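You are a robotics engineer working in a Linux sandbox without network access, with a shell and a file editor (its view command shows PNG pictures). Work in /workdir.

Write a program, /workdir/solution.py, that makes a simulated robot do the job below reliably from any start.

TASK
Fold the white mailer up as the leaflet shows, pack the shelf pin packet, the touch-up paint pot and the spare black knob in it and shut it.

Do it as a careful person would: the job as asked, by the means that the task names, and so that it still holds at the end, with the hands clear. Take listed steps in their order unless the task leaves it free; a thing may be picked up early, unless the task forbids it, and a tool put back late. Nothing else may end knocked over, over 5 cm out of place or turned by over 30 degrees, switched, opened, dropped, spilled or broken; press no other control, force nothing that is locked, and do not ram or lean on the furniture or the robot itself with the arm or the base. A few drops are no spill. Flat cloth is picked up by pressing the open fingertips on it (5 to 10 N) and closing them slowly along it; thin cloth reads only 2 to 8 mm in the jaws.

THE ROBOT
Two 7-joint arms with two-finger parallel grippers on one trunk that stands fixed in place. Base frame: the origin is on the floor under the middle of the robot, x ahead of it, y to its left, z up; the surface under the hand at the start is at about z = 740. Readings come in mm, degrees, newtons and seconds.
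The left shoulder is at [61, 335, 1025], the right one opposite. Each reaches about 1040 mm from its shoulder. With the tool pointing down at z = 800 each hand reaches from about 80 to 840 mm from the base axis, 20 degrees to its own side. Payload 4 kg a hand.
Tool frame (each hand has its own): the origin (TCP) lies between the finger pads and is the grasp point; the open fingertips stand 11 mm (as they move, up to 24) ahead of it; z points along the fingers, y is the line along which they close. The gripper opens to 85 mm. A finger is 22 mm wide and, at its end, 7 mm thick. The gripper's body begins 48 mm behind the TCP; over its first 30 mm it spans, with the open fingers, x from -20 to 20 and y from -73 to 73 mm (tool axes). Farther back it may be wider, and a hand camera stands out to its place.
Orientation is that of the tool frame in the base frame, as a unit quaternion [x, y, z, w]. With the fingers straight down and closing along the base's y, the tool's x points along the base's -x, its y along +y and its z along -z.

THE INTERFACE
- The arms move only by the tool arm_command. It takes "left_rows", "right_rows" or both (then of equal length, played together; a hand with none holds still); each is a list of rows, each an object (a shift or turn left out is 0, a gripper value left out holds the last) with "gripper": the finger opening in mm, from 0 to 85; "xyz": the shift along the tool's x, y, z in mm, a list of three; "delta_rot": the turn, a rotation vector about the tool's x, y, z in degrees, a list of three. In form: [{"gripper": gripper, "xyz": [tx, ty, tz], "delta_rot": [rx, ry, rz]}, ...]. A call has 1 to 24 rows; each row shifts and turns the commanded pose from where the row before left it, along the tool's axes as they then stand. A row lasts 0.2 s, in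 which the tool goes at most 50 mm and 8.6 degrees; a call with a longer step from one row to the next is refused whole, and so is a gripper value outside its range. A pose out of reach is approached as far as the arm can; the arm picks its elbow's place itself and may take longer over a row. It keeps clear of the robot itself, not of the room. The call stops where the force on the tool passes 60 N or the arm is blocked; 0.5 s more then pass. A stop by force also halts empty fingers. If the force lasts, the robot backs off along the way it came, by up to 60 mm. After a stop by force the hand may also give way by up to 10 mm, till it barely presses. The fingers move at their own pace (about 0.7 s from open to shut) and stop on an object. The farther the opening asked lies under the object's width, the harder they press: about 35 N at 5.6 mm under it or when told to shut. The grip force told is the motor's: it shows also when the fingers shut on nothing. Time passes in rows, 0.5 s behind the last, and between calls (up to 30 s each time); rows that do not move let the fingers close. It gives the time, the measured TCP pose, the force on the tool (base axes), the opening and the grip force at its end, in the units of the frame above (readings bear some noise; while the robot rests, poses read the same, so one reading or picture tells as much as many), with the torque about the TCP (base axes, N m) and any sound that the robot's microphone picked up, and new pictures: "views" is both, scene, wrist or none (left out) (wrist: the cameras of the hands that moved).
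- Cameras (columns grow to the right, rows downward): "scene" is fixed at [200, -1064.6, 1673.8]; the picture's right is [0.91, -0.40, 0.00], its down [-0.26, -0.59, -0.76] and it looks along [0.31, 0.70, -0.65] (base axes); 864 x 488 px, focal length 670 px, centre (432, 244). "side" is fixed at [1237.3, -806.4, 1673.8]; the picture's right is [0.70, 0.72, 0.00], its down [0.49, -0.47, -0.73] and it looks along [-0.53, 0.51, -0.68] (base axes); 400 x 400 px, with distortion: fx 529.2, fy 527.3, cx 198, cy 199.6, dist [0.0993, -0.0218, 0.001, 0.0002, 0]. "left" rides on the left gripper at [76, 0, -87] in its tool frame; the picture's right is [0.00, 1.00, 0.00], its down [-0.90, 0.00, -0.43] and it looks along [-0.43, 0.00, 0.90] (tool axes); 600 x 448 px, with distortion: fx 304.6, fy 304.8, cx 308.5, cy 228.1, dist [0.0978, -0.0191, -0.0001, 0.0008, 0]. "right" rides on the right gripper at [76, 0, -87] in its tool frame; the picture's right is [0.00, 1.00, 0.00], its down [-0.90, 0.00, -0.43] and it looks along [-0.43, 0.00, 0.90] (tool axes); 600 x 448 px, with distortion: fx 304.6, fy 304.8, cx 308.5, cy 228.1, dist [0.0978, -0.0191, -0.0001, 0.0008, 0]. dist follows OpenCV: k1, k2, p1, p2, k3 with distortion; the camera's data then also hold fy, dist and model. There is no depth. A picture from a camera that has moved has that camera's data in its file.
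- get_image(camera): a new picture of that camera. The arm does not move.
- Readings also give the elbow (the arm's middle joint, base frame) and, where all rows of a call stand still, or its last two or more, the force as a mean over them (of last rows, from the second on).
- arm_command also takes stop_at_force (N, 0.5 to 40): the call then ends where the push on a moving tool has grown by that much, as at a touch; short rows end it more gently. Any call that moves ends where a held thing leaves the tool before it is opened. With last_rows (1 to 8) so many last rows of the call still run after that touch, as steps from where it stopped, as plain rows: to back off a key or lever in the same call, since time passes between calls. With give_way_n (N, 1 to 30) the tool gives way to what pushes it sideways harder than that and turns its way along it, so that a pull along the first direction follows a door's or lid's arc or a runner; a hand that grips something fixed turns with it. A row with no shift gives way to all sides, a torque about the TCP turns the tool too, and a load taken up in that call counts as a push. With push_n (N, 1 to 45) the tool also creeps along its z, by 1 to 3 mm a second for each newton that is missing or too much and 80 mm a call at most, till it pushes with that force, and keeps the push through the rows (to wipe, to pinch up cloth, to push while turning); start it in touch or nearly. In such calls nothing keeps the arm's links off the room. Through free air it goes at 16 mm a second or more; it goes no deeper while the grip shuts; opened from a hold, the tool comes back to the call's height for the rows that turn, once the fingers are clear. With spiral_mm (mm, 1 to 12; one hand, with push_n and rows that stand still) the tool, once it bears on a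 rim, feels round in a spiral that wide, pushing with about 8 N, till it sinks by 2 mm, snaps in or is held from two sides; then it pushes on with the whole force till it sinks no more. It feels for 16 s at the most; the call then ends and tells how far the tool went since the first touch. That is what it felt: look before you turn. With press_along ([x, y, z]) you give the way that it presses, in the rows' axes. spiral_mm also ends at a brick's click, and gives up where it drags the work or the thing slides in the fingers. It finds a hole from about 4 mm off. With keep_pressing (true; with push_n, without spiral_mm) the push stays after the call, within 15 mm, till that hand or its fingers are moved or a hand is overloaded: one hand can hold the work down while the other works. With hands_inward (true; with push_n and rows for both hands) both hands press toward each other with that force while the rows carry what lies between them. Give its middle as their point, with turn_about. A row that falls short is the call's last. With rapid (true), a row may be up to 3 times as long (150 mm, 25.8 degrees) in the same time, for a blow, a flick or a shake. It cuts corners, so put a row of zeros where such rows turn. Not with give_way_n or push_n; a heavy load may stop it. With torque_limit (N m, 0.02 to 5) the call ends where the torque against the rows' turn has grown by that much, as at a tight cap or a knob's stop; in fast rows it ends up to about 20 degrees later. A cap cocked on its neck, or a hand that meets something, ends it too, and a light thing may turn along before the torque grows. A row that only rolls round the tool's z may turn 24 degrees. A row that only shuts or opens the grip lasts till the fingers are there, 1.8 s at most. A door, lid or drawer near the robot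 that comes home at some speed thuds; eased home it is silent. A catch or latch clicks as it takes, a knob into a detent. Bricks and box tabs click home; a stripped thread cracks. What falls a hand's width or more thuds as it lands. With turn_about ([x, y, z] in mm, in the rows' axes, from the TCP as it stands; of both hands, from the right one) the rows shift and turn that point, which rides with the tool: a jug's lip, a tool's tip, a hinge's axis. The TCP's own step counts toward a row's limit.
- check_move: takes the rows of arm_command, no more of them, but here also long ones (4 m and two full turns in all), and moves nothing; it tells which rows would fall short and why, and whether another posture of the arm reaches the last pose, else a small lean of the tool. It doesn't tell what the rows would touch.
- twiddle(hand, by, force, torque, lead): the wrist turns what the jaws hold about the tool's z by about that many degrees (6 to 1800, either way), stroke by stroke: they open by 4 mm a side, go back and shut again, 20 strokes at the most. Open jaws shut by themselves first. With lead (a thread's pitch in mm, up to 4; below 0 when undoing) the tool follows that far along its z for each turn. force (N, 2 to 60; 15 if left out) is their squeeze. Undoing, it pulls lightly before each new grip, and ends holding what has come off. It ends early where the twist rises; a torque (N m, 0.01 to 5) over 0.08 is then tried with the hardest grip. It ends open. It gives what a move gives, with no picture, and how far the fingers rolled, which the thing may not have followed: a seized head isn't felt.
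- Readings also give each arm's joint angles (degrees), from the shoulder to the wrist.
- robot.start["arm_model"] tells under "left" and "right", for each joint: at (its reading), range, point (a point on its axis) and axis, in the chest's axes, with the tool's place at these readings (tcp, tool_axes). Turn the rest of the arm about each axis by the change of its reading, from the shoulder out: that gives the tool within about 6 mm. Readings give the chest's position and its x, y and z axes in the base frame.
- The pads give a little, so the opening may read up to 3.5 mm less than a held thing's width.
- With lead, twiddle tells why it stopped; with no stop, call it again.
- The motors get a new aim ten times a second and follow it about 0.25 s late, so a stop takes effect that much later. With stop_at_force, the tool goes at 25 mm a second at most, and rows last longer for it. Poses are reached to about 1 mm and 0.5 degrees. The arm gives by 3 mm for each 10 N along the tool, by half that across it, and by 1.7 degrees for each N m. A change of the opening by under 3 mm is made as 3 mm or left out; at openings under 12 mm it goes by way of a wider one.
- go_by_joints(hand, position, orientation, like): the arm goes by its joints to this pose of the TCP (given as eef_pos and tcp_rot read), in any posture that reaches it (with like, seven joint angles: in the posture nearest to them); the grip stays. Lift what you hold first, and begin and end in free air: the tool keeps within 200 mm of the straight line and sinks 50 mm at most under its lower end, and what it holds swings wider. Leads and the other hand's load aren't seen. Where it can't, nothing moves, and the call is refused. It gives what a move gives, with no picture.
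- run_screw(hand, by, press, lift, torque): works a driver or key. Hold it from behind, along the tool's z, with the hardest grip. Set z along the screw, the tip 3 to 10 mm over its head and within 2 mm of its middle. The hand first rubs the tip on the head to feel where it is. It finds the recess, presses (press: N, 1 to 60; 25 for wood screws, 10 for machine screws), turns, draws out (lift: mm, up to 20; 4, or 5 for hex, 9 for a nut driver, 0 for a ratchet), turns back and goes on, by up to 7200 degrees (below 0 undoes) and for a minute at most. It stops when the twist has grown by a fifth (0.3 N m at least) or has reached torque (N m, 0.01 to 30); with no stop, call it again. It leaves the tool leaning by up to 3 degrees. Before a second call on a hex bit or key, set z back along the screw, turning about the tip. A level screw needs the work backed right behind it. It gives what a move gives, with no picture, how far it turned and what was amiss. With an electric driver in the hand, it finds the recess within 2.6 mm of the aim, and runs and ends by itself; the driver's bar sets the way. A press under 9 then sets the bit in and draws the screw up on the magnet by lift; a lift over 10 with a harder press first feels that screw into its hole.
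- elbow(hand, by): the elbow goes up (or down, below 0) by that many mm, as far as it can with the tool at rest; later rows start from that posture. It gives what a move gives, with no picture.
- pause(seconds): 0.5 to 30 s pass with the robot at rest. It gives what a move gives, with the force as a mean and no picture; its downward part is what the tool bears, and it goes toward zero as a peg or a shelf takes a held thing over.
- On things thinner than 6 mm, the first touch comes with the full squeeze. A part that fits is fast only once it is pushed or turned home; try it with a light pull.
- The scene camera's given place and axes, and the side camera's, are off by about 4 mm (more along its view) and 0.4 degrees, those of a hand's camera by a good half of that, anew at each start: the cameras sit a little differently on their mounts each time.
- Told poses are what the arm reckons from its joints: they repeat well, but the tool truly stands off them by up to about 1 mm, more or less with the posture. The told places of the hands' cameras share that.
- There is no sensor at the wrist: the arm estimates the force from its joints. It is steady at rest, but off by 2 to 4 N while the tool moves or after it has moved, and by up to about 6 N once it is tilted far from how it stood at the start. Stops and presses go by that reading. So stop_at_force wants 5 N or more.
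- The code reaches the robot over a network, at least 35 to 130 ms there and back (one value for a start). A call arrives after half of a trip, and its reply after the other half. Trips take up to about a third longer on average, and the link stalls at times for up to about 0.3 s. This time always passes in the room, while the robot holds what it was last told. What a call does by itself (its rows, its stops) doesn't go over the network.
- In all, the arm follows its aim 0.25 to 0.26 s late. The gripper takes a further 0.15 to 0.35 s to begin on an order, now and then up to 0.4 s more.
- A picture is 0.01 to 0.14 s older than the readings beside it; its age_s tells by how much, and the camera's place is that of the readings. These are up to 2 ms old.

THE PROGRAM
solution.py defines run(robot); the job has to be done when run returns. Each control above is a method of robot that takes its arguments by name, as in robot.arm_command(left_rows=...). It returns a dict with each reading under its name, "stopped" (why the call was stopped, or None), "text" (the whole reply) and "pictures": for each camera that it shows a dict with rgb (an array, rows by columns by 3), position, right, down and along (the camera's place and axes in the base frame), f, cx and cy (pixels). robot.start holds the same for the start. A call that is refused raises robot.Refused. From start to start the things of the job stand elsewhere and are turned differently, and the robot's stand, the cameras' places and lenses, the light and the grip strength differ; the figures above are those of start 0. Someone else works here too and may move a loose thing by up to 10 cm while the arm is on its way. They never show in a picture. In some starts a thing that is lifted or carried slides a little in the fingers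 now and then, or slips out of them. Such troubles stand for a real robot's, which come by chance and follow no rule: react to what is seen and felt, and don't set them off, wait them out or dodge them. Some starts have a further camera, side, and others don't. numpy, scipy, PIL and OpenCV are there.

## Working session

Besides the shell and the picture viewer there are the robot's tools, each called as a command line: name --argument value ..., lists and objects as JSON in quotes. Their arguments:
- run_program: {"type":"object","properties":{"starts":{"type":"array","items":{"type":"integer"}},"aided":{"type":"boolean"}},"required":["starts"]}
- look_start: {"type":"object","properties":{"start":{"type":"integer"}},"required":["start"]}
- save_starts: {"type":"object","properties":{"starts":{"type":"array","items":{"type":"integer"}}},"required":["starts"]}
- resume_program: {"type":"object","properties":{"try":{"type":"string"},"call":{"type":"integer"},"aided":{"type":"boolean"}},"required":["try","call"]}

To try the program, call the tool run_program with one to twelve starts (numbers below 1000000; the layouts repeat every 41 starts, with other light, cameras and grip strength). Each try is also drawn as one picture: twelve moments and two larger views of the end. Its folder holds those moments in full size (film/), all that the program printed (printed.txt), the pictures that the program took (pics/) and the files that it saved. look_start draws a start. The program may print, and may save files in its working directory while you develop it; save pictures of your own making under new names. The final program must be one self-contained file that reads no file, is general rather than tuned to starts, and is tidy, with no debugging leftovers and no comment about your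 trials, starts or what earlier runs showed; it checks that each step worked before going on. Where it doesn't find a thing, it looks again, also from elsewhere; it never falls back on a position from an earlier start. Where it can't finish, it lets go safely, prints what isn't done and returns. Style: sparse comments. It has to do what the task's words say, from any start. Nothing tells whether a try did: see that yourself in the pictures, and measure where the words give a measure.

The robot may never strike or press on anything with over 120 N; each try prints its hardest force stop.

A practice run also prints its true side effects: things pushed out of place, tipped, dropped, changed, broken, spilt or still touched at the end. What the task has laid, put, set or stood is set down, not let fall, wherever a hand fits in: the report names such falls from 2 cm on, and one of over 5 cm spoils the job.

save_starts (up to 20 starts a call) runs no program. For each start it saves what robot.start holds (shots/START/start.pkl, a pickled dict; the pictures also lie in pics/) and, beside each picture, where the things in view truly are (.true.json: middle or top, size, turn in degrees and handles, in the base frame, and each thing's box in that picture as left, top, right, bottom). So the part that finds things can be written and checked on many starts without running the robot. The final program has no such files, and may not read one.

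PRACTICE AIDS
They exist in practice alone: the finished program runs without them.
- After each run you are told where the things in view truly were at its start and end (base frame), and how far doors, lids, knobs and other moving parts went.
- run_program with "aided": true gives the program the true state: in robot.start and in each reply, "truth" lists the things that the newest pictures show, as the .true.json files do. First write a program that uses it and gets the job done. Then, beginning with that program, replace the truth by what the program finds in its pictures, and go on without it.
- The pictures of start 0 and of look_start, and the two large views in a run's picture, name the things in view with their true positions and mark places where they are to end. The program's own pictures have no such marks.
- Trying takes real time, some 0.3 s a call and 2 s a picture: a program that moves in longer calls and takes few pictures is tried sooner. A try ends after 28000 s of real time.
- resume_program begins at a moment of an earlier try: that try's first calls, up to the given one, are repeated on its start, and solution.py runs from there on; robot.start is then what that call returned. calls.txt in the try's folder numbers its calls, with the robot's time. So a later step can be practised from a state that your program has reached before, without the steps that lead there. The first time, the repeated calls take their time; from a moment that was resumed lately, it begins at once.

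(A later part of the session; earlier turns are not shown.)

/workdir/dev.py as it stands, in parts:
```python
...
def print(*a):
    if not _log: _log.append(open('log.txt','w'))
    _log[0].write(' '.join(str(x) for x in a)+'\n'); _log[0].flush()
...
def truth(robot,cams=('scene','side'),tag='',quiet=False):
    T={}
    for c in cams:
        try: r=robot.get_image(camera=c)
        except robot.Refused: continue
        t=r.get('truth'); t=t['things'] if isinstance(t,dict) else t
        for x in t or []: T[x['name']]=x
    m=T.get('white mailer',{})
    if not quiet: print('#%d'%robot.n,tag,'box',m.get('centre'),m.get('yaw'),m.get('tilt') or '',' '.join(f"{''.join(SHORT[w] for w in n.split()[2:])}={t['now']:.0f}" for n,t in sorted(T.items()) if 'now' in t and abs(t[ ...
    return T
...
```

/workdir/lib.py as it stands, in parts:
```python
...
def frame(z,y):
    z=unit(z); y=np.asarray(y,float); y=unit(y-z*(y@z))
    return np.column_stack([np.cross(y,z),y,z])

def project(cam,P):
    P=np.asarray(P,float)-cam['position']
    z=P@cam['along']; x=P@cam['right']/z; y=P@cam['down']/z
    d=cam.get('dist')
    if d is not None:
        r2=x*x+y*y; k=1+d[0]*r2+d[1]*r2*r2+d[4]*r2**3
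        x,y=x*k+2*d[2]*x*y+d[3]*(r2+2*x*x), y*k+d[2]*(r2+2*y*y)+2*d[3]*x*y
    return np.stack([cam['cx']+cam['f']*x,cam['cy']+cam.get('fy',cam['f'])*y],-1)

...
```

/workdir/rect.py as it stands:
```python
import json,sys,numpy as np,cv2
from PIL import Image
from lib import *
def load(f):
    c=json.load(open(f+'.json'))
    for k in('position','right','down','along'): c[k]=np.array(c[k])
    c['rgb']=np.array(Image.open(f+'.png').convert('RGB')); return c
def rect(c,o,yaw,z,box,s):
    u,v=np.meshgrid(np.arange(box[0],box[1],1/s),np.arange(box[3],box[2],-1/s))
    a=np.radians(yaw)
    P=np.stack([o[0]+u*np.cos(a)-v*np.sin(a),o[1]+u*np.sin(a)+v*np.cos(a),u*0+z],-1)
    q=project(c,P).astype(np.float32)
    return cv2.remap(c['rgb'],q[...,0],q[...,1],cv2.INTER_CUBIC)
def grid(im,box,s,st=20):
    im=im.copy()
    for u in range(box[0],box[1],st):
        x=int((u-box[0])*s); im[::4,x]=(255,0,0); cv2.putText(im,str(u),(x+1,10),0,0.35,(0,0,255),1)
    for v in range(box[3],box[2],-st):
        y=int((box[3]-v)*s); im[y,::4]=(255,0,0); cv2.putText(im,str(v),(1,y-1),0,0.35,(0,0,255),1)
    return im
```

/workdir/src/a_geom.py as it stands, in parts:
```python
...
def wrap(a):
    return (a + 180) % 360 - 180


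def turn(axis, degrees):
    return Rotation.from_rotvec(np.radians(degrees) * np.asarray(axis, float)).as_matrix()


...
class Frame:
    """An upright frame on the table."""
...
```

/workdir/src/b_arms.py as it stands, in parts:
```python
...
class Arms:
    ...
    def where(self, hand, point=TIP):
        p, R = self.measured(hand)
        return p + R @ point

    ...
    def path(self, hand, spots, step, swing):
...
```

View /workdir/tmp/m.png

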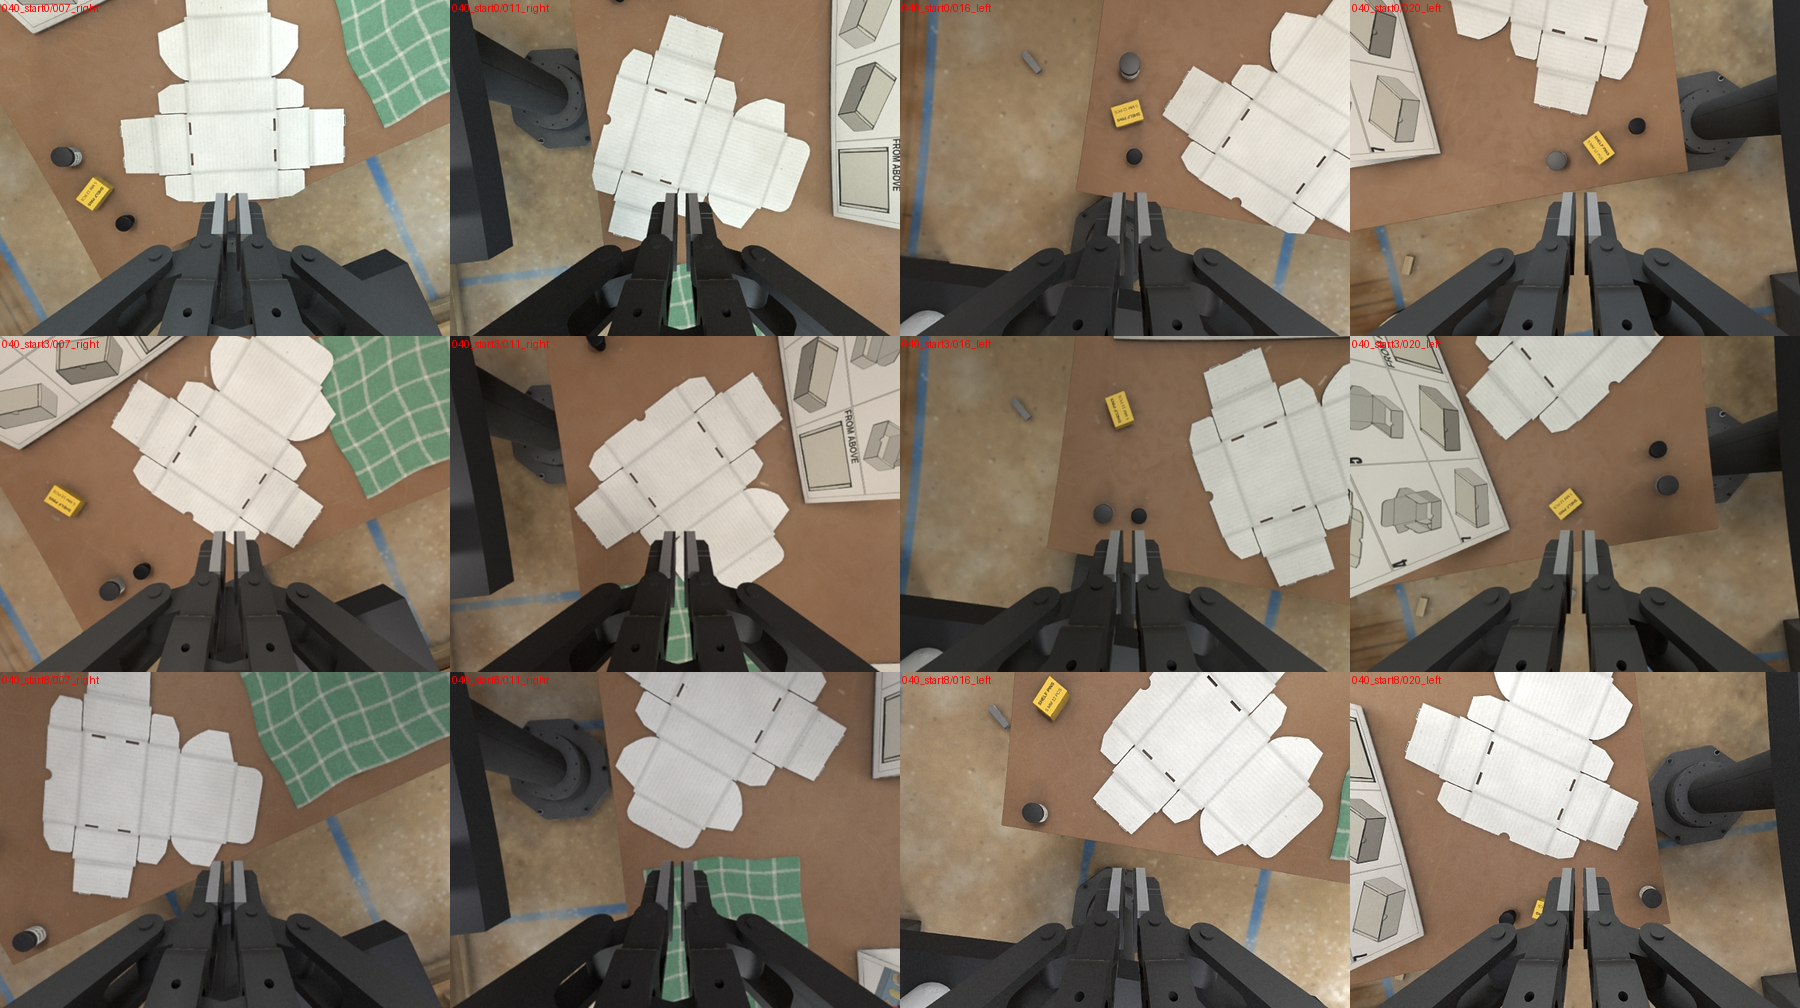

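```bash
cd /workdir; cat > src/c_view.py <<'E'


CAMERA = vec(76, 0, -87)
OWN_HAND = np.array([(268, 250), (340, 250), (358, 322), (425, 325), (600, 430), (600, 448), (0, 448), (0, 430),
                     (185, 325), (250, 322)], np.int32)


class View:
    """A wrist picture. Its pale is 1 on lit white card and 0 on the table, in shade too."""

    def __init__(self, hand, picture, arms, error):
        self.hand, self.error = hand, error
        self.position = np.array(picture['position'], float)
        self.axes = np.column_stack([picture[k] for k in ('right', 'down', 'along')]).astype(float)
        self.focal = vec(picture['f'], picture.get('fy', picture['f']))
        self.centre = vec(picture['cx'], picture['cy'])
        self.dist = np.array(picture.get('dist', [0] * 5), float)
        rgb = cv2.GaussianBlur(picture['rgb'].astype(np.float32), (0, 0), 0.7)
        self.seen = self.unhidden(rgb.shape[:2], arms)
        pixels = rgb[self.seen > 0]
        darkest = pixels.min(1)
        self.rgb = rgb / np.median(pixels[darkest >= np.percentile(darkest, 96)], 0)
        self.pale = 2 * self.rgb[..., 2] - self.rgb[..., :2].max(2)

    def unhidden(self, size, arms):
        mask = np.ones(size, np.uint8)
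        cv2.fillPoly(mask, [OWN_HAND], 0)
        other = HANDS[self.hand == 'left']
        joints = [arms.where(other, vec(x, 0, z)) for x, z in ((0, 15), (0, -45), (25, -130), (0, -310))]
        joints.append(arms.now[other + '_elbow'])
        steps = np.linspace(0, 4, 50)
        balls = np.column_stack([np.interp(steps, range(5), c) for c in np.array(joints).T])
        depths = (balls - self.position) @ self.axes[:, 2]
        for uv, depth, radius in zip(self.project(balls), depths, np.interp(steps, range(5), [25, 80, 95, 65, 70])):
            if depth > radius:
                cv2.circle(mask, tuple(int(c) for c in uv), int(self.focal[0] * radius / depth), 0, -1)
        return mask

    def project(self, points, error=None):
        error = self.error[self.hand] if error is None else error
        local = ((np.asarray(points, float) - self.position) @ self.axes - error[:3]) @ turn(error[3:], 1)
        x, y = np.moveaxis(local[..., :2] / np.maximum(local[..., 2:], 1), -1, 0)
        k1, k2, p1, p2, k3 = self.dist
        r2 = np.minimum(x * x + y * y, 2.5)
        k = 1 + r2 * (k1 + r2 * (k2 + r2 * k3))
        x, y = np.clip(x, -3, 3), np.clip(y, -3, 3)
        bent = [x * k + 2 * p1 * x * y + p2 * (r2 + 2 * x * x), y * k + p1 * (r2 + 2 * y * y) + 2 * p2 * x * y]
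        return self.centre + self.focal * np.stack(bent, -1)

    def read(self, image, uv):
        uv = np.asarray(uv, np.float32)
        shaped = uv if uv.ndim == 3 else uv[None]
        out = cv2.remap(image.astype(np.float32), shaped[..., 0], shaped[..., 1], cv2.INTER_LINEAR)
        return out if uv.ndim == 3 else out[0]

    def cover(self, solids):
        """The pixels that these convex solids hide."""
        mask = np.zeros_like(self.seen)
        for corners in solids:
            cv2.fillConvexPoly(mask, cv2.convexHull(np.round(self.project(corners) * 16).astype(np.int32)), 1, shift=4)
        return mask

    def edges(self, image, uv, normals, reach):
        """For each point, how far along its normal the image falls most steeply, and by how much."""
        steps = np.arange(-reach - 2, reach + 2.1, 0.5)
        line = uv[:, None] + normals[:, None] * steps[:, None]
        profile = self.read(image, line)
        fall = profile[:, :-4] - profile[:, 4:]
        steps, row = steps[2:-2], np.arange(len(uv))
        best = np.argmax((fall * (1 - 0.4 * (steps / reach) ** 2))[:, 2:-2], 1) + 2
        near = best[:, None] + np.arange(-2, 3)
        weight = np.maximum(fall[row[:, None], near] - 0.5 * fall[row, best][:, None], 1e-9)
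        clear = self.read(self.seen, line).min(1) > 0.99
        return (steps[near] * weight).sum(1) / weight.sum(1), fall[row, best] * clear
E
cat > pv.py <<'E'
import sys; sys.path.insert(0,'/workdir')
import dev
from dev import *
import builtins; print=builtins.print
import pickle,glob
from PIL import Image
class FA(Arms):
    def __init__(s,now): s.now=now
def load(d):
    err={h:np.zeros(6) for h in HANDS}; V=[];T={}
    for h,r,now in pickle.load(open(d+'/views.pkl','rb')):
        V.append(View(h,r['pictures'][h],FA(now),err))
        t=r.get('truth'); t=t['things'] if isinstance(t,dict) else t
        for x in t or []: T[x['name']]=x
    return V,T,err
def save(ims,cols,name='tmp/m.png'):
    ims=[np.clip(i*255,0,255).astype(np.uint8) if i.dtype!=np.uint8 else i for i in ims]
    ims=[np.dstack([i]*3) if i.ndim==2 else i for i in ims]
    h=max(i.shape[0] for i in ims); w=max(i.shape[1] for i in ims)
    M=np.zeros((h*((len(ims)+cols-1)//cols),w*min(cols,len(ims)),3),np.uint8)
    for k,i in enumerate(ims): M[k//cols*h:k//cols*h+i.shape[0],k%cols*w:k%cols*w+i.shape[1]]=i
    Image.fromarray(M).save(name)
E
cat > tmp/t1.py <<'E'
from pv import *
np.set_printoptions(precision=2)
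acc=0;wt=0
X,Y=np.meshgrid(np.arange(-230,230,0.33),np.arange(295,-130,-0.33))
for d in sorted(glob.glob('runs/040*')):
    V,T,err=load(d); m=T['white mailer']; B=Frame(*m['centre'][:2],740,m['yaw'])
    if d.endswith('t0'):
        for n,t in T.items():
            if 'now' not in t: print(n,{k:v for k,v in t.items() if k not in('name','box')})
    P=B.out(np.stack([X,Y,X*0+2],-1))
    for v in V:
        uv=v.project(P); s=v.read(v.seen,uv); acc=acc+v.read(v.pale,uv)*s; wt=wt+s
    print(d,[np.median(v.rgb[(v.seen>0)&(v.rgb[...,0]>1.25*v.rgb[...,1])],0) for v in V])
a=acc/np.maximum(wt,1); a=(a+a[:,::-1])/2
im=np.dstack([np.clip(a*255,0,255).astype(np.uint8)]*3)[:,690:].copy()
for u in range(0,230,20):
    x=int((u+230)/0.33)-690; im[::4,x]=(255,0,0); cv2.putText(im,str(u),(x+1,10),0,0.4,(255,255,0),1)
for v in range(280,-130,-20):
    y=int((295-v)/0.33); im[y,::4]=(255,0,0); cv2.putText(im,str(v),(670,y-1),0,0.4,(255,255,0),1)
save([im],1)
E
PYTHONPATH=. python tmp/t1.py
```

```text
Traceback (most recent call last):
  File "/workdir/tmp/t1.py", line 1, in <module>
    from pv import *
  File "/workdir/pv.py", line 2, in <module>
    import dev
  File "/workdir/dev.py", line 2, in <module>
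    for f in sorted(glob.glob('/workdir/src/[a-z]_*.py')): exec(compile(open(f).read(),f,'exec'),globals())
                                                           ~~~~^^^^^^^^^^^^^^^^^^^^^^^^^^^^^^^^^^^^^^^^^^^^
  File "/workdir/src/a_geom.py", line 4, in <module>
    import cv2
ModuleNotFoundError: No module named 'cv2'
```

View /workdir/tmp/m.png

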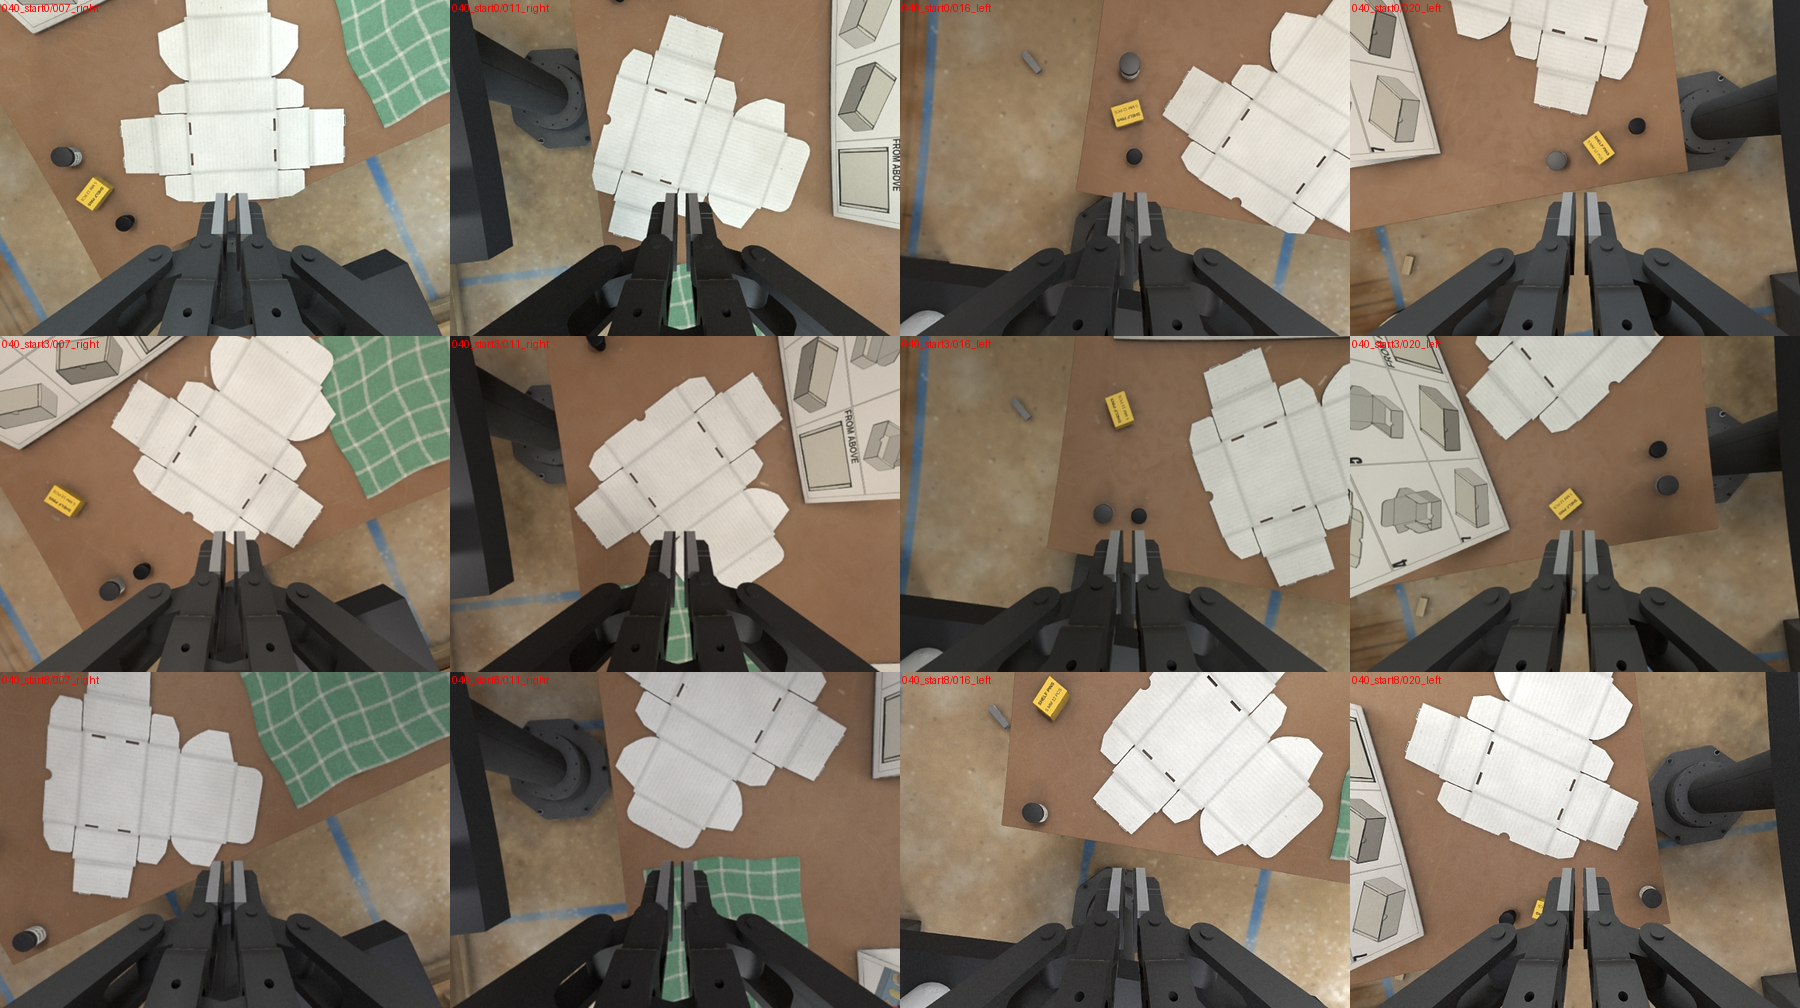

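```bash
cd /workdir; cat > R <<'E'
#!/bin/sh
cd /workdir; PYTHONPATH=/workdir:$PYTHONPATH exec python "$@"
E
chmod +x R; ./R tmp/t1.py
```

```text
white mailer {'centre': [521.0, -255.0, 741.0], 'size': [176.0, 113.0, 3.0], 'yaw': -112.0, 'tilt': 0, 'foot_top_z': [740.0, 743.0]}
shelf pin packet {'centre': [543.0, 25.0, 750.0], 'size': [52.0, 36.0, 20.0], 'yaw': 117.0, 'tilt': 0, 'foot_top_z': [740.0, 760.0]}
white mailer inside {'top': [525.0, -257.0, 743.0], 'size': [132.0, 86.0], 'yaw': -112.0}
touch-up paint pot {'centre': [624.0, 34.0, 755.0], 'size': [36.0, 36.0, 30.0], 'yaw': -65.0, 'tilt': 0, 'foot_top_z': [740.0, 770.0]}
spare black knob {'centre': [468.0, -2.0, 752.0], 'size': [30.0, 30.0, 25.0], 'yaw': -15.0, 'tilt': 0, 'foot_top_z': [740.0, 765.0]}
green cloth {'centre': [576.0, -699.0, 741.0], 'corners': [[421.0, -524.0, 741.0], [415.0, -889.0, 741.0], [720.0, -887.0, 741.0], [727.0, -522.0, 741.0]], 'top_z': 743.0, 'own_corners': [[415.0, -889.0, 741.0], [720.0, -887.0, 741.0], [727.0, -522.0, 741.0], [421.0, -524.0, 741.0]], 'lies_open': 1.0}
runs/040_start0 [array([0.6 , 0.46, 0.36], dtype=float32), array([0.63, 0.49, 0.38], dtype=float32), array([0.6 , 0.47, 0.37], dtype=float32), array([0.65, 0.51, 0.41], dtype=float32)]
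runs/040_start13 [array([0.57, 0.43, 0.34], dtype=float32), array([0.56, 0.43, 0.34], dtype=float32), array([0.61, 0.47, 0.38], dtype=float32), array([0.63, 0.49, 0.4 ], dtype=float32)]
runs/040_start15 [array([0.61, 0.47, 0.36], dtype=float32), array([0.63, 0.49, 0.38], dtype=float32), array([0.61, 0.47, 0.37], dtype=float32), array([0.61, 0.47, 0.36], dtype=float32)]
runs/040_start21 [array([0.61, 0.47, 0.36], dtype=float32), array([0.64, 0.5 , 0.4 ], dtype=float32), array([0.63, 0.49, 0.38], dtype=float32), array([0.63, 0.48, 0.38], dtype=float32)]
runs/040_start22 [array([0.94, 0.69, 0.51], dtype=float32), array([0.94, 0.72, 0.55], dtype=float32), array([0.65, 0.5 , 0.39], dtype=float32), array([0.62, 0.48, 0.37], dtype=float32)]
runs/040_start28 [array([0.54, 0.41, 0.32], dtype=float32), array([0.59, 0.45, 0.36], dtype=float32), array([0.58, 0.45, 0.36], dtype=float32), array([0.6 , 0.47, 0.38], dtype=float32)]
runs/040_start3 [array([0.6 , 0.46, 0.36], dtype=float32), array([0.6 , 0.47, 0.37], dtype=float32), array([0.6 , 0.47, 0.38], dtype=float32), array([0.62, 0.48, 0.38], dtype=float32)]
runs/040_start8 [array([0.59, 0.45, 0.35], dtype=float32), array([0.64, 0.5 , 0.4 ], dtype=float32), array([0.6 , 0.46, 0.37], dtype=float32), array([0.57, 0.45, 0.36], dtype=float32)]
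```

View /workdir/tmp/m.png

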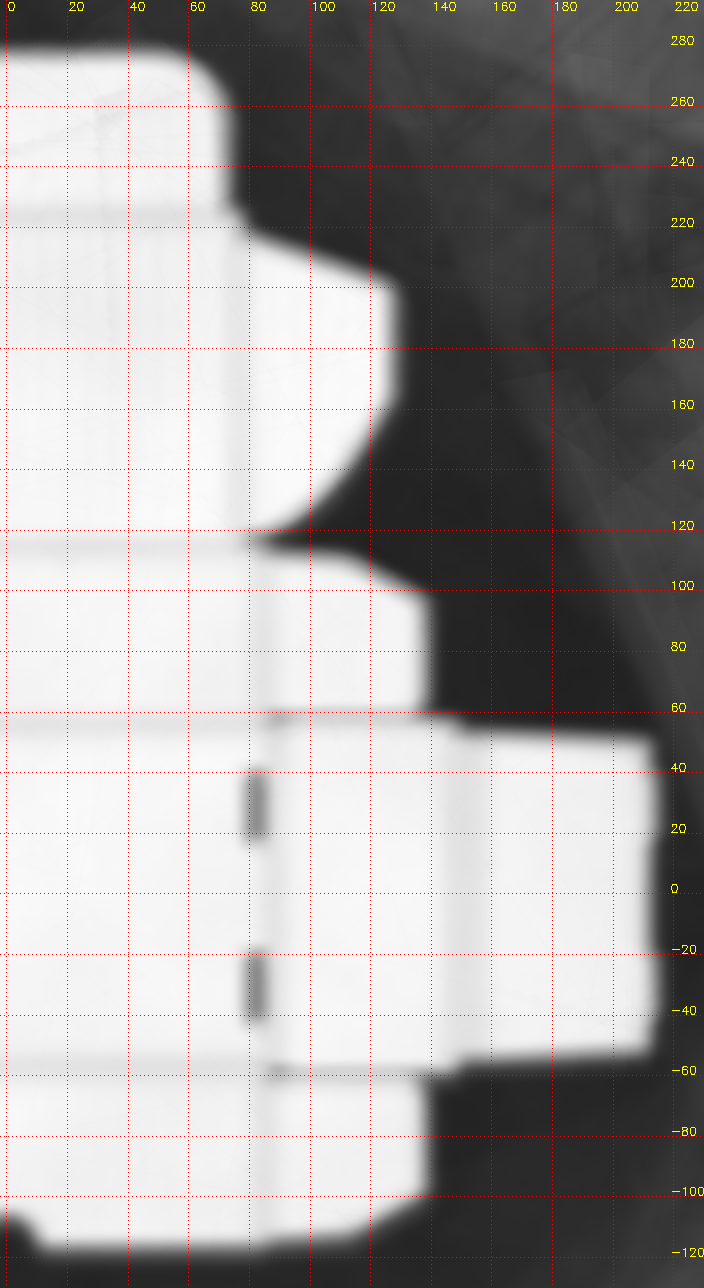

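```bash
cd /workdir; ./M -c 4 -s 0.6 'runs/040_start22/pics/0[0-9][1-9]*.png' 'runs/040_start22/pics/020*.png' 'runs/040_start28/pics/0[0-9][1-9]*.png' 'runs/040_start28/pics/020*.png'; mv tmp/m.png tmp/m2.png; ./R tmp/t1.py >/dev/null
```

```text
8 (1440, 536)
```

View /workdir/tmp/m2.png

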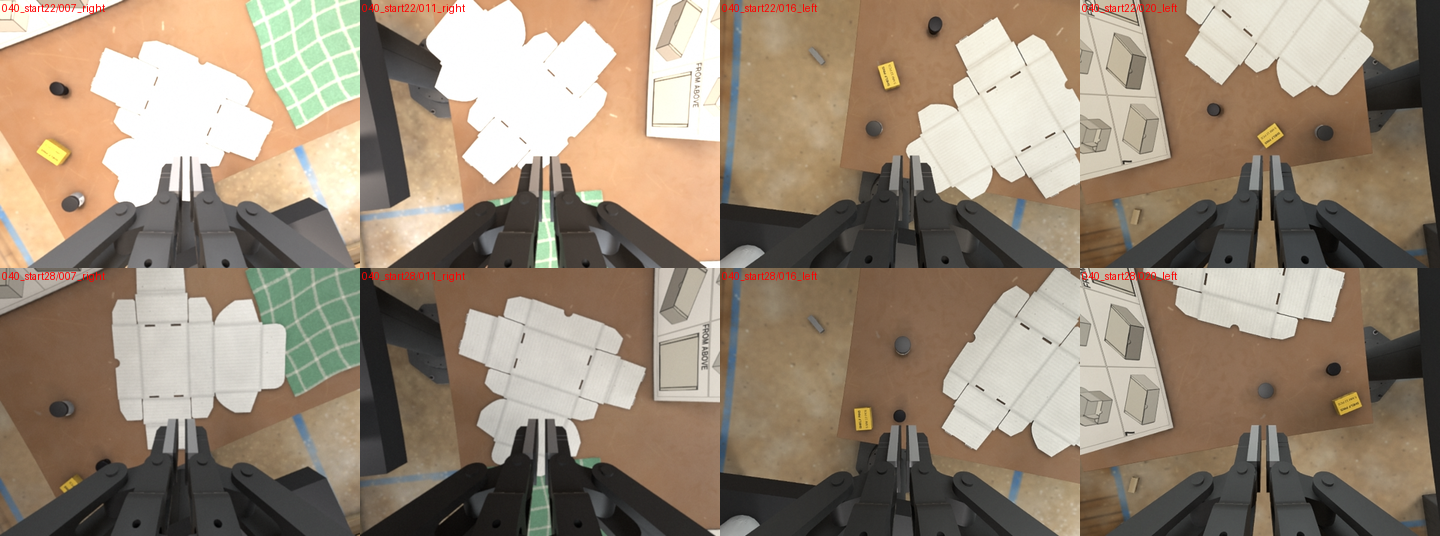

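```bash
cd /workdir; cat > tmp/t2.py <<'E'
from pv import *
from rect import load as ld
np.set_printoptions(precision=2)
out=[]
for s in range(31):
  for h in HANDS:
    c=ld(f'shots/{s}/pics/000_{h}'); T=json.load(open(f'shots/{s}/pics/000_{h}.true.json')) if 0 else None
    rgb=c['rgb'].astype(float)[:260].reshape(-1,3); R,G,B=rgb.T
    m=(R>1.22*G)&(G>1.1*B)&(R>50)
    t=np.median(rgb[m],0); w=np.median(rgb[rgb.min(1)>=np.percentile(rgb.min(1),97)],0)
    out.append((*t,t[0]/t[1],t[1]/t[2],*w,m.mean()))
out=np.array(out)
for p in (0,5,25,50,75,95,100): print(p,np.percentile(out,p,axis=0))
E
./R tmp/t2.py
```

```text
0 [ 83.    68.    46.     1.22   1.21 177.   176.   169.     0.  ]
5 [109.    83.05  62.     1.24   1.26 193.05 190.1  181.1    0.11]
25 [120.5   94.25  70.     1.28   1.31 211.   211.25 199.25   0.23]
50 [132.5  102.    77.     1.3    1.33 225.   221.5  209.5    0.32]
75 [150.   115.75  85.     1.32   1.37 246.75 240.75 229.25   0.37]
95 [165.95 128.    99.     1.36   1.42 255.   255.   255.     0.48]
100 [244.   181.   136.     1.42   1.59 255.   255.   255.     0.53]
```

```bash
cd /workdir; python - <<'E'
import re
s=open('src/c_view.py').read()
old=s[s.index("        pixels = rgb[self.seen > 0]"):s.index("    def unhidden")]
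new='''        self.rgb = rgb * (BROWN / self.table_colour(rgb)).astype(np.float32)
        self.pale = 2.5 * self.rgb[..., 2] - 1.5 * self.rgb[..., :2].max(2)

    def table_colour(self, rgb):
        pixels = rgb[:320, 100:-100][self.seen[:320, 100:-100] > 0]
        r, g, b = pixels.T
        brown = pixels[(r > 1.18 * g) & (g > 1.12 * b) & (b > 0.4 * r) & (r > 50)]
        if len(brown) < 500:
            return BROWN * max(np.percentile(rgb, 97), 1)
        redness = brown[:, 0] / brown[:, 1]
        return np.median(brown[redness > np.percentile(redness, 85) - 0.08], 0)

'''
s=s.replace(old,new).replace("OWN_HAND =","BROWN = vec(0.61, 0.47, 0.37)\nOWN_HAND =")
open('src/c_view.py','w').write(s)
E
cat > src/d_mailer.py <<'E'


def whole(*half):
    return list(half) + [(-x, y) for x, y in half[::-1]]


def die_cut():
    """Each panel of the flat mailer: its parent, a point of its crease, the way it points from there, its outline."""
    cut = {'base': (None, (0, 0), (0, 1), whole((88.3, -56.5), (88.3, 56.5))),
           'front': ('base', (0, -56.5), (0, -1), whole((85, -115), (85, -56.5))),
           'back': ('base', (0, 56.5), (0, 1), whole((85, 56.5), (85, 115))),
           'lid': ('back', (0, 115.6), (0, 1), whole((77, 115), (77, 225.2))),
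           'tuck': ('lid', (0, 225.2), (0, 1), whole((73, 225.2), (73, 256), (70, 267), (62, 275), (51, 278)))}
    for side in (1, -1):
        def add(name, parent, crease, *outline):
            cut[name] = (parent, (side * crease, 0), (side, 0), [(side * x, y) for x, y in outline])

        add(('outer', side), 'base', 88.3, (88.3, -57.5), (147.4, -57.5), (147.4, 57.5), (88.3, 57.5))
        add(('top', side), ('outer', side), 147.4, (147.4, -53.5), (154.1, -53.5), (154.1, 53.5), (147.4, 53.5))
        add(('inner', side), ('top', side), 154.1, (154.1, -53), (211, -50.5), (211, 50.5), (154.1, 53))
        add(('wing', side), 'lid', 77, (77, 116), (92, 121), (104, 131), (116, 146), (127, 164), (127, 201), (77, 218))
        for end, wall in ((-1, 'front'), (1, 'back')):
            add(('ear', side, end), wall, 85,
                *[(x, end * y) for x, y in ((85, 59), (137, 59), (137, 97), (112, 111), (85, 112.5))])
    return {name: (parent, vec(*crease, 1.5), np.cross(vec(*way, 0), UP), np.array([(x, y, 1.5) for x, y in outline]))
            for name, (parent, crease, way, outline) in cut.items()}


PANELS = die_cut()


def rim(corners, spacing=6):
    """Points along an outline, clear of its corners, with the outline's direction at each."""
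    points, ways = [], []
    for a, b in zip(corners, np.roll(corners, -1, 0)):
        length = np.linalg.norm(b - a)
        n = int(length / spacing)
        points += [a + (b - a) * (k + 1) / (n + 1) for k in range(n)]
        ways += [(b - a) / length] * n
    return np.array(points), np.array(ways)


RIMS = {name: rim(panel[3]) for name, panel in PANELS.items()}


def panel_poses(frame, folds):
    poses = {None: (frame.axes, frame.origin)}
    for name, (parent, crease, axis, _) in PANELS.items():
        R, t = poses[parent]
        if folds.get(name):
            bend = turn(axis, folds[name])
            R, t = R @ bend, t + R @ (crease - bend @ crease)
        poses[name] = R, t
    return poses


def slabs(frame, folds):
    poses = panel_poses(frame, folds)
    return [np.vstack([panel[3] + 1.5 * UP, panel[3] - 1.5 * UP]) @ poses[name][0].T + poses[name][1]
            for name, panel in PANELS.items()]


def silhouette(view, frame, folds):
    """Points of the card that bound its picture: by panel, with their pixels and outward normals."""
    poses, cover = panel_poses(frame, folds), view.cover(slabs(frame, folds))
    points, pixels, normals = {}, [], []
    for name, (middle, ways) in RIMS.items():
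        R, t = poses[name]
        faces = [view.project((middle + z * UP) @ R.T + t) for z in (1.5, -1.5)]
        along = view.project((middle + 1.5 * UP + ways) @ R.T + t) - faces[0]
        normal = along[:, ::-1] * (1, -1) / np.linalg.norm(along, axis=1, keepdims=True)
        centre = (faces[0] + faces[1]) / 2
        ahead, behind = (view.read(cover, centre + d * normal) for d in (3, -3))
        normal *= np.where(ahead > behind, -1, 1)[:, None]
        upper = ((faces[0] - faces[1]) * normal).sum(1) > 0
        keep = (abs(ahead - behind) > 0.95) & (view.read(cover, centre + 5 * normal) < 0.05)
        points[name] = (middle + np.where(upper, 1.5, -1.5)[:, None] * UP)[keep]
        pixels.append(np.where(upper[:, None], *faces)[keep])
        normals.append(normal[keep])
    return points, np.vstack(pixels), np.vstack(normals)


def fit_mailer(views, frame, folds, calibrate=False):
    """Fits the outline to edges in the views. Returns the frame, the folds and the share of the outline met."""
    loose = [name for name in folds if folds[name]]
    error = views[0].error
    hands = sorted({view.hand for view in views})
    prior = [vec(*frame.origin[:2], frame.yaw), [folds[name] for name in loose], np.zeros(len(hands))]
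    spread = [(50, 50, 20), [4] * len(loose), [0.7] * len(hands)]
    if calibrate:
        prior.append(np.zeros(6 * len(hands)))
        spread.append((1.5, 1.5, 2, 0.2, 0.2, 0.2) * len(hands))
    cuts, prior, spread = np.cumsum([len(p) for p in prior[:3]]), np.concatenate(prior), np.concatenate(spread)

    def unpack(p):
        place, angles, glare, errors = np.split(p, cuts)
        errors = dict(zip(hands, errors.reshape(-1, 6))) if calibrate else error
        return Frame(*place[:2], frame.origin[2], place[2]), dict(zip(loose, angles)), dict(zip(hands, glare)), errors

    def misses(p, marks):
        place, angles, glare, errors = unpack(p)
        poses, out = panel_poses(place, angles), []
        for view, points, pixels, normals, good in marks:
            world = np.vstack([q @ poses[name][0].T + poses[name][1] for name, q in points.items()])
            out.append((((view.project(world, errors[view.hand]) - pixels) * normals).sum(1) + glare[view.hand])[good])
        return np.concatenate(out)

    def softened(p, marks, scale):
        miss = misses(p, marks)
        return np.concatenate([np.sign(miss) * scale * np.sqrt(np.log1p((miss / scale) ** 2)), (p - prior) / spread])

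    p = prior
    for reach in (9, 6, 4, 3):
        place, angles, _, errors = unpack(p)
        error.update(errors)
        marks, total = [], 0
        for view in views:
            points, pixels, normals = silhouette(view, place, angles)
            if len(pixels):
                shift, fall = view.edges(view.pale, pixels, normals, reach)
                marks.append((view, points, pixels + shift[:, None] * normals, normals, fall > 0.12))
                total += np.count_nonzero(fall)
        if sum(mark[4].sum() for mark in marks) < 25:
            return frame, folds, 0
        p = optimize.least_squares(softened, p, x_scale=np.minimum(spread, 2), args=(marks, reach / 4), max_nfev=15).x
    place, angles, _, errors = unpack(p)
    error.update(errors)
    return place, angles, np.count_nonzero(abs(misses(p, marks)) < 1.5) / total


def search_mailer(views, folds, around, radius, yaws):
    """The frame near a place whose silhouette matches the views best."""
    cell, half = 4, 110
    steps = np.arange(-half - radius // cell, half + radius // cell + 1) * cell
    x, y = np.meshgrid(steps, steps)
    table = np.stack([x, y, 0 * x], -1) + around
    maps = []
    for view in views:
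        uv = view.project(table)
        maps.append(view.read(np.clip(view.pale / 0.2 - 1.6, -1, 1) * view.seen, uv))
    best = (-np.inf, None)
    for yaw in yaws:
        solids, score = slabs(Frame(*around, yaw), folds), 0
        for view, seen in zip(views, maps):
            shape = np.zeros((2 * half + 1,) * 2, np.uint8)
            for corners in solids:
                rays = corners - view.position
                cast = view.position + rays * ((around[2] - view.position[2]) / rays[:, 2:]) - around
                cv2.fillConvexPoly(shape, cv2.convexHull(np.round(cast[:, :2] / cell + half).astype(np.int32)), 1)
            ring = cv2.dilate(shape, np.ones((9, 9), np.uint8)) - shape
            weights = shape / shape.sum() - ring / ring.sum()
            score = score + cv2.matchTemplate(seen, weights.astype(np.float32), cv2.TM_CCORR)
        _, top, _, (i, j) = cv2.minMaxLoc(score)
        if top > best[0]:
            best = (top, Frame(*table[j + half, i + half], yaw))
    return best[1]
E
cat > tmp/t3.py <<'E'
from pv import *
import time
np.set_printoptions(precision=2)
res={}
for d in sorted(glob.glob('runs/040*')):
    V,T,err=load(d); m=T['white mailer']; tr=vec(*m['centre'][:2],m['yaw'])
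    def e(B): return vec(*(B.origin[:2]-tr[:2]),wrap(B.yaw-tr[2]))
    t=time.time(); B=search_mailer(V,{},vec(560,-150,740),300,range(0,360,4)); t1=time.time()
    one=[fit_mailer([v],B,{}) for v in V]; t2=time.time()
    C,_,q=fit_mailer(V,B,{},True); t3=time.time()
    two=[fit_mailer([v],B,{}) for v in V]
    print(d,'coarse',e(B),'cal',e(C),round(q,2),err['left'],err['right'],np.round([t1-t,t2-t1,t3-t2],1))
    print('   raw',*[e(o[0]) for o in one],'\n   cal',*[e(o[0]) for o in two],np.round([o[2] for o in two],2))
    for v in V:
        pts,px,n=silhouette(v,C,{}); sh,fall=v.edges(v.pale,px,n,3); k=0
        for name,q in pts.items():
            for a in q:
                if fall[k]>0.2: res.setdefault((round(abs(a[0])),round(a[1])),[]).append(sh[k]*1.45)
                k+=1
print(' '.join(f'{k}:{np.median(v):.1f}' for k,v in sorted(res.items(),key=lambda kv:np.arctan2(kv[0][1]-50,kv[0][0])) if len(v)>10))
E
./R tmp/t3.py
```

```text
runs/040_start0 coarse [-1.  1.  0.] cal [ 0.08  0.21 -0.46] 0.98 [ 0.5  -0.05  2.14 -0.09  0.01  0.11] [-0.81  0.04 -1.64  0.07  0.13  0.02] [1.1 0.2 0.3]
   raw [-0.59  0.88 -0.43] [-0.45 -0.41 -0.5 ] [ 1.75  0.03 -0.35] [ 0.93 -1.96 -0.41] 
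   cal [ 0.05  0.15 -0.43] [ 0.07  0.24 -0.49] [ 0.09  0.31 -0.46] [-0.01  0.28 -0.51] [1.   0.99 0.97 0.99]
runs/040_start13 coarse [-3.  1.  2.] cal [ 0.86 -1.   -0.42] 0.98 [ 0.74 -1.64 -1.26  0.31 -0.2  -0.01] [ 1.82 -2.94  2.4   0.05  0.02  0.09] [1.1 0.2 0.3]
   raw [-0.79  2.01 -0.27] [-1.63 -3.91 -0.38] [-3.33 -2.49 -0.24] [ 0.89  4.8  -0.42] 
   cal [ 0.86 -1.07 -0.37] [ 0.74 -1.1  -0.44] [ 0.98 -0.85 -0.44] [ 1.07 -0.48 -0.51] [0.98 0.98 0.96 0.97]
runs/040_start15 coarse [-4.  1. -2.] cal [-1.31  0.05 -0.47] 0.98 [-2.74 -1.04  4.29  0.07 -0.04 -0.22] [ 2.44 -1.    5.44  0.13 -0.34 -0.14] [1.2 0.2 0.3]
   raw [-2.09  1.45 -0.64] [ 0.15 -0.   -0.53] [-1.43 -5.38 -0.67] [-4.27  0.05 -0.58] 
   cal [-1.59  0.33 -0.55] [-1.18  0.28 -0.53] [-1.63 -0.12 -0.48] [-1.08 -0.25 -0.39] [0.98 0.98 0.99 1.  ]
runs/040_start21 coarse [ 2.  1. -2.] cal [ 0.53  1.61 -0.08] 0.96 [ 0.61  0.25 -1.99  0.01  0.32  0.04] [ 0.36  1.78  0.67  0.01 -0.04 -0.02] [1.2 0.2 0.3]
   raw [ 2.3   0.65 -0.05] [ 0.48  2.8  -0.2 ] [-0.13  6.2  -0.06] [ 4.68  2.28 -0.03] 
   cal [ 0.66  1.3  -0.04] [ 0.36  0.9  -0.19] [ 0.78  2.07 -0.03] [ 0.43  1.86 -0.09] [0.97 0.95 0.98 0.98]
runs/040_start22 coarse [ 0. -1. -2.] cal [-0.22  0.41 -0.77] 0.98 [-0.02 -1.77  0.27 -0.15 -0.27  0.25] [ 1.01  0.05  3.27  0.   -0.2   0.32] [1.2 0.2 0.3]
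   raw [ 0.07 -0.13 -0.38] [-0.37  1.16 -0.46] [ 1.27 -2.18 -0.56] [-0.71  1.24 -0.45] 
   cal [-0.32  0.27 -0.75] [-0.4   0.32 -0.78] [-0.18  0.45 -0.84] [ 0.07  0.85 -0.71] [0.98 0.99 0.98 1.  ]
runs/040_start28 coarse [-1.  3. -1.] cal [0.41 0.98 0.41] 0.98 [ 1.31 -0.7   2.16  0.2   0.07 -0.07] [ 1.74  1.03  5.53 -0.08  0.27 -0.11] [1.2 0.2 0.3]
   raw [4.97 2.99 0.28] [-2.93  4.15  0.27] [-2.16  1.42  0.4 ] [1.94 1.78 0.31] 
   cal [0.59 0.92 0.38] [0.41 0.92 0.4 ] [0.34 1.1  0.43] [0.27 1.05 0.39] [0.98 0.99 0.97 0.96]
runs/040_start3 coarse [1. 1. 0.] cal [-0.17 -1.2  -0.5 ] 0.97 [ 2.37 -0.53  1.79  0.04 -0.15  0.14] [ 1.13 -0.92 -3.75 -0.    0.03  0.28] [1.2 0.2 0.3]
   raw [-1.28  1.08 -0.19] [-2.32 -2.7  -0.19] [ 0.11 -1.08 -0.38] [ 2.44 -0.61 -0.5 ] 
   cal [-0.22 -1.32 -0.45] [-0.39 -1.38 -0.5 ] [-0.04 -1.09 -0.54] [ 0.08 -0.48 -0.62] [0.98 0.98 0.96 0.97]
runs/040_start8 coarse [1. 4. 2.] cal [ 1.72 -0.66  0.26] 0.98 [ 0.94 -1.57 -1.12  0.24  0.1   0.32] [ 2.3   0.96  1.16 -0.22  0.1   0.24] [1.2 0.2 0.3]
   raw [5.66 2.18 0.55] [-2.16  3.17  0.52] [-2.2   2.25  0.55] [4.54 3.42 0.55] 
   cal [ 1.8  -0.79  0.27] [ 1.43 -0.71  0.33] [ 1.89 -0.67  0.21] [ 1.62 -0.47  0.25] [0.99 0.99 0.97 0.97]
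(9, -115):-4.1 (15, -115):0.3 (21, -115):0.3 (26, -115):0.3 (32, -115):0.3 (38, -115):0.3 (44, -115):0.3 (50, -115):0.3 (56, -115):0.3 (62, -115):0.3 (67, -115):0.3 (73, -115):0.3 (79, -115):0.3 (90, -112):0.8 (96, -112):0.8 (101, -112):0.7 (107, -111):0.7 (117, -108):0.6 (122, -105):0.6 (127, -103):0.6 (132, -100):0.6 (137, -92):0.2 (137, -86):0.2 (137, -81):0.2 (137, -75):0.2 (137, -70):0.1 (137, -64):-0.0 (141, -58):0.5 (151, -54):0.1 (160, -53):0.7 (165, -52):0.6 (171, -52):0.6 (177, -52):0.6 (183, -52):0.5 (188, -52):0.5 (194, -51):0.4 (200, -51):0.4 (205, -51):0.3 (211, -45):-0.1 (211, -39):1.7 (211, -33):1.6 (211, -27):1.6 (211, -21):1.8 (211, -15):-0.0 (211, -9):-0.0 (211, -3):-0.0 (211, 3):0.0 (211, 9):-0.0 (211, 15):0.0 (211, 21):1.7 (211, 27):1.6 (211, 33):1.5 (211, 39):1.7 (211, 45):-0.0 (205, 51):0.1 (200, 51):0.2 (194, 51):0.2 (188, 52):0.4 (183, 52):0.5 (177, 52):0.5 (171, 52):0.5 (165, 52):0.5 (160, 53):0.6 (151, 54):0.0 (141, 58):0.3 (137, 64):0.0 (137, 70):0.2 (137, 75):0.2 (137, 81):0.3 (137, 86):0.3 (137, 92):0.4 (132, 100):0.6 (127, 103):0.6 (122, 105):0.7 (117, 108):0.7 (107, 111):0.6 (101, 112):0.7 (96, 112):0.7 (90, 112):0.7 (96, 124):-0.8 (100, 128):-0.6 (107, 135):-0.4 (110, 138):-0.1 (113, 142):-0.1 (119, 150):-0.0 (122, 155):-0.0 (124, 160):-0.1 (127, 169):0.0 (127, 175):-0.0 (127, 180):0.0 (127, 185):0.0 (127, 190):0.0 (127, 196):0.0 (121, 203):-0.0 (116, 205):0.1 (110, 207):0.2 (105, 209):0.3 (99, 210):0.6 (94, 212):0.5 (88, 214):0.7 (83, 216):0.7 (77, 219):1.1 (73, 230):-0.5 (73, 235):-0.4 (73, 241):-0.5 (73, 246):-0.4 (73, 251):-0.5 (72, 262):-0.0 (66, 271):0.2 (56, 276):0.2 (45, 278):-0.0 (40, 278):0.1 (34, 278):0.0 (28, 278):0.0 (23, 278):0.0 (17, 278):0.0 (11, 278):0.0 (6, 278):-0.1 (0, 278):0.0
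```

```bash
cd /workdir; cat > tmp/t4.py <<'E'
from pv import *
ims=[]
for d in sorted(glob.glob('runs/040*'))[:6]:
    V,T,err=load(d)
    for n in ('spare black knob','touch-up paint pot','shelf pin packet'):
        for v in (V[0],V[2],V[3]):
            u=v.project(T[n]['centre'])
            ims.append(cv2.resize(cv2.getRectSubPix(v.rgb,(56,56),tuple(map(float,u))),None,fx=2.5,fy=2.5,interpolation=cv2.INTER_CUBIC))
save(ims,9)
E
./R tmp/t4.py
```

```text
(no output)
```

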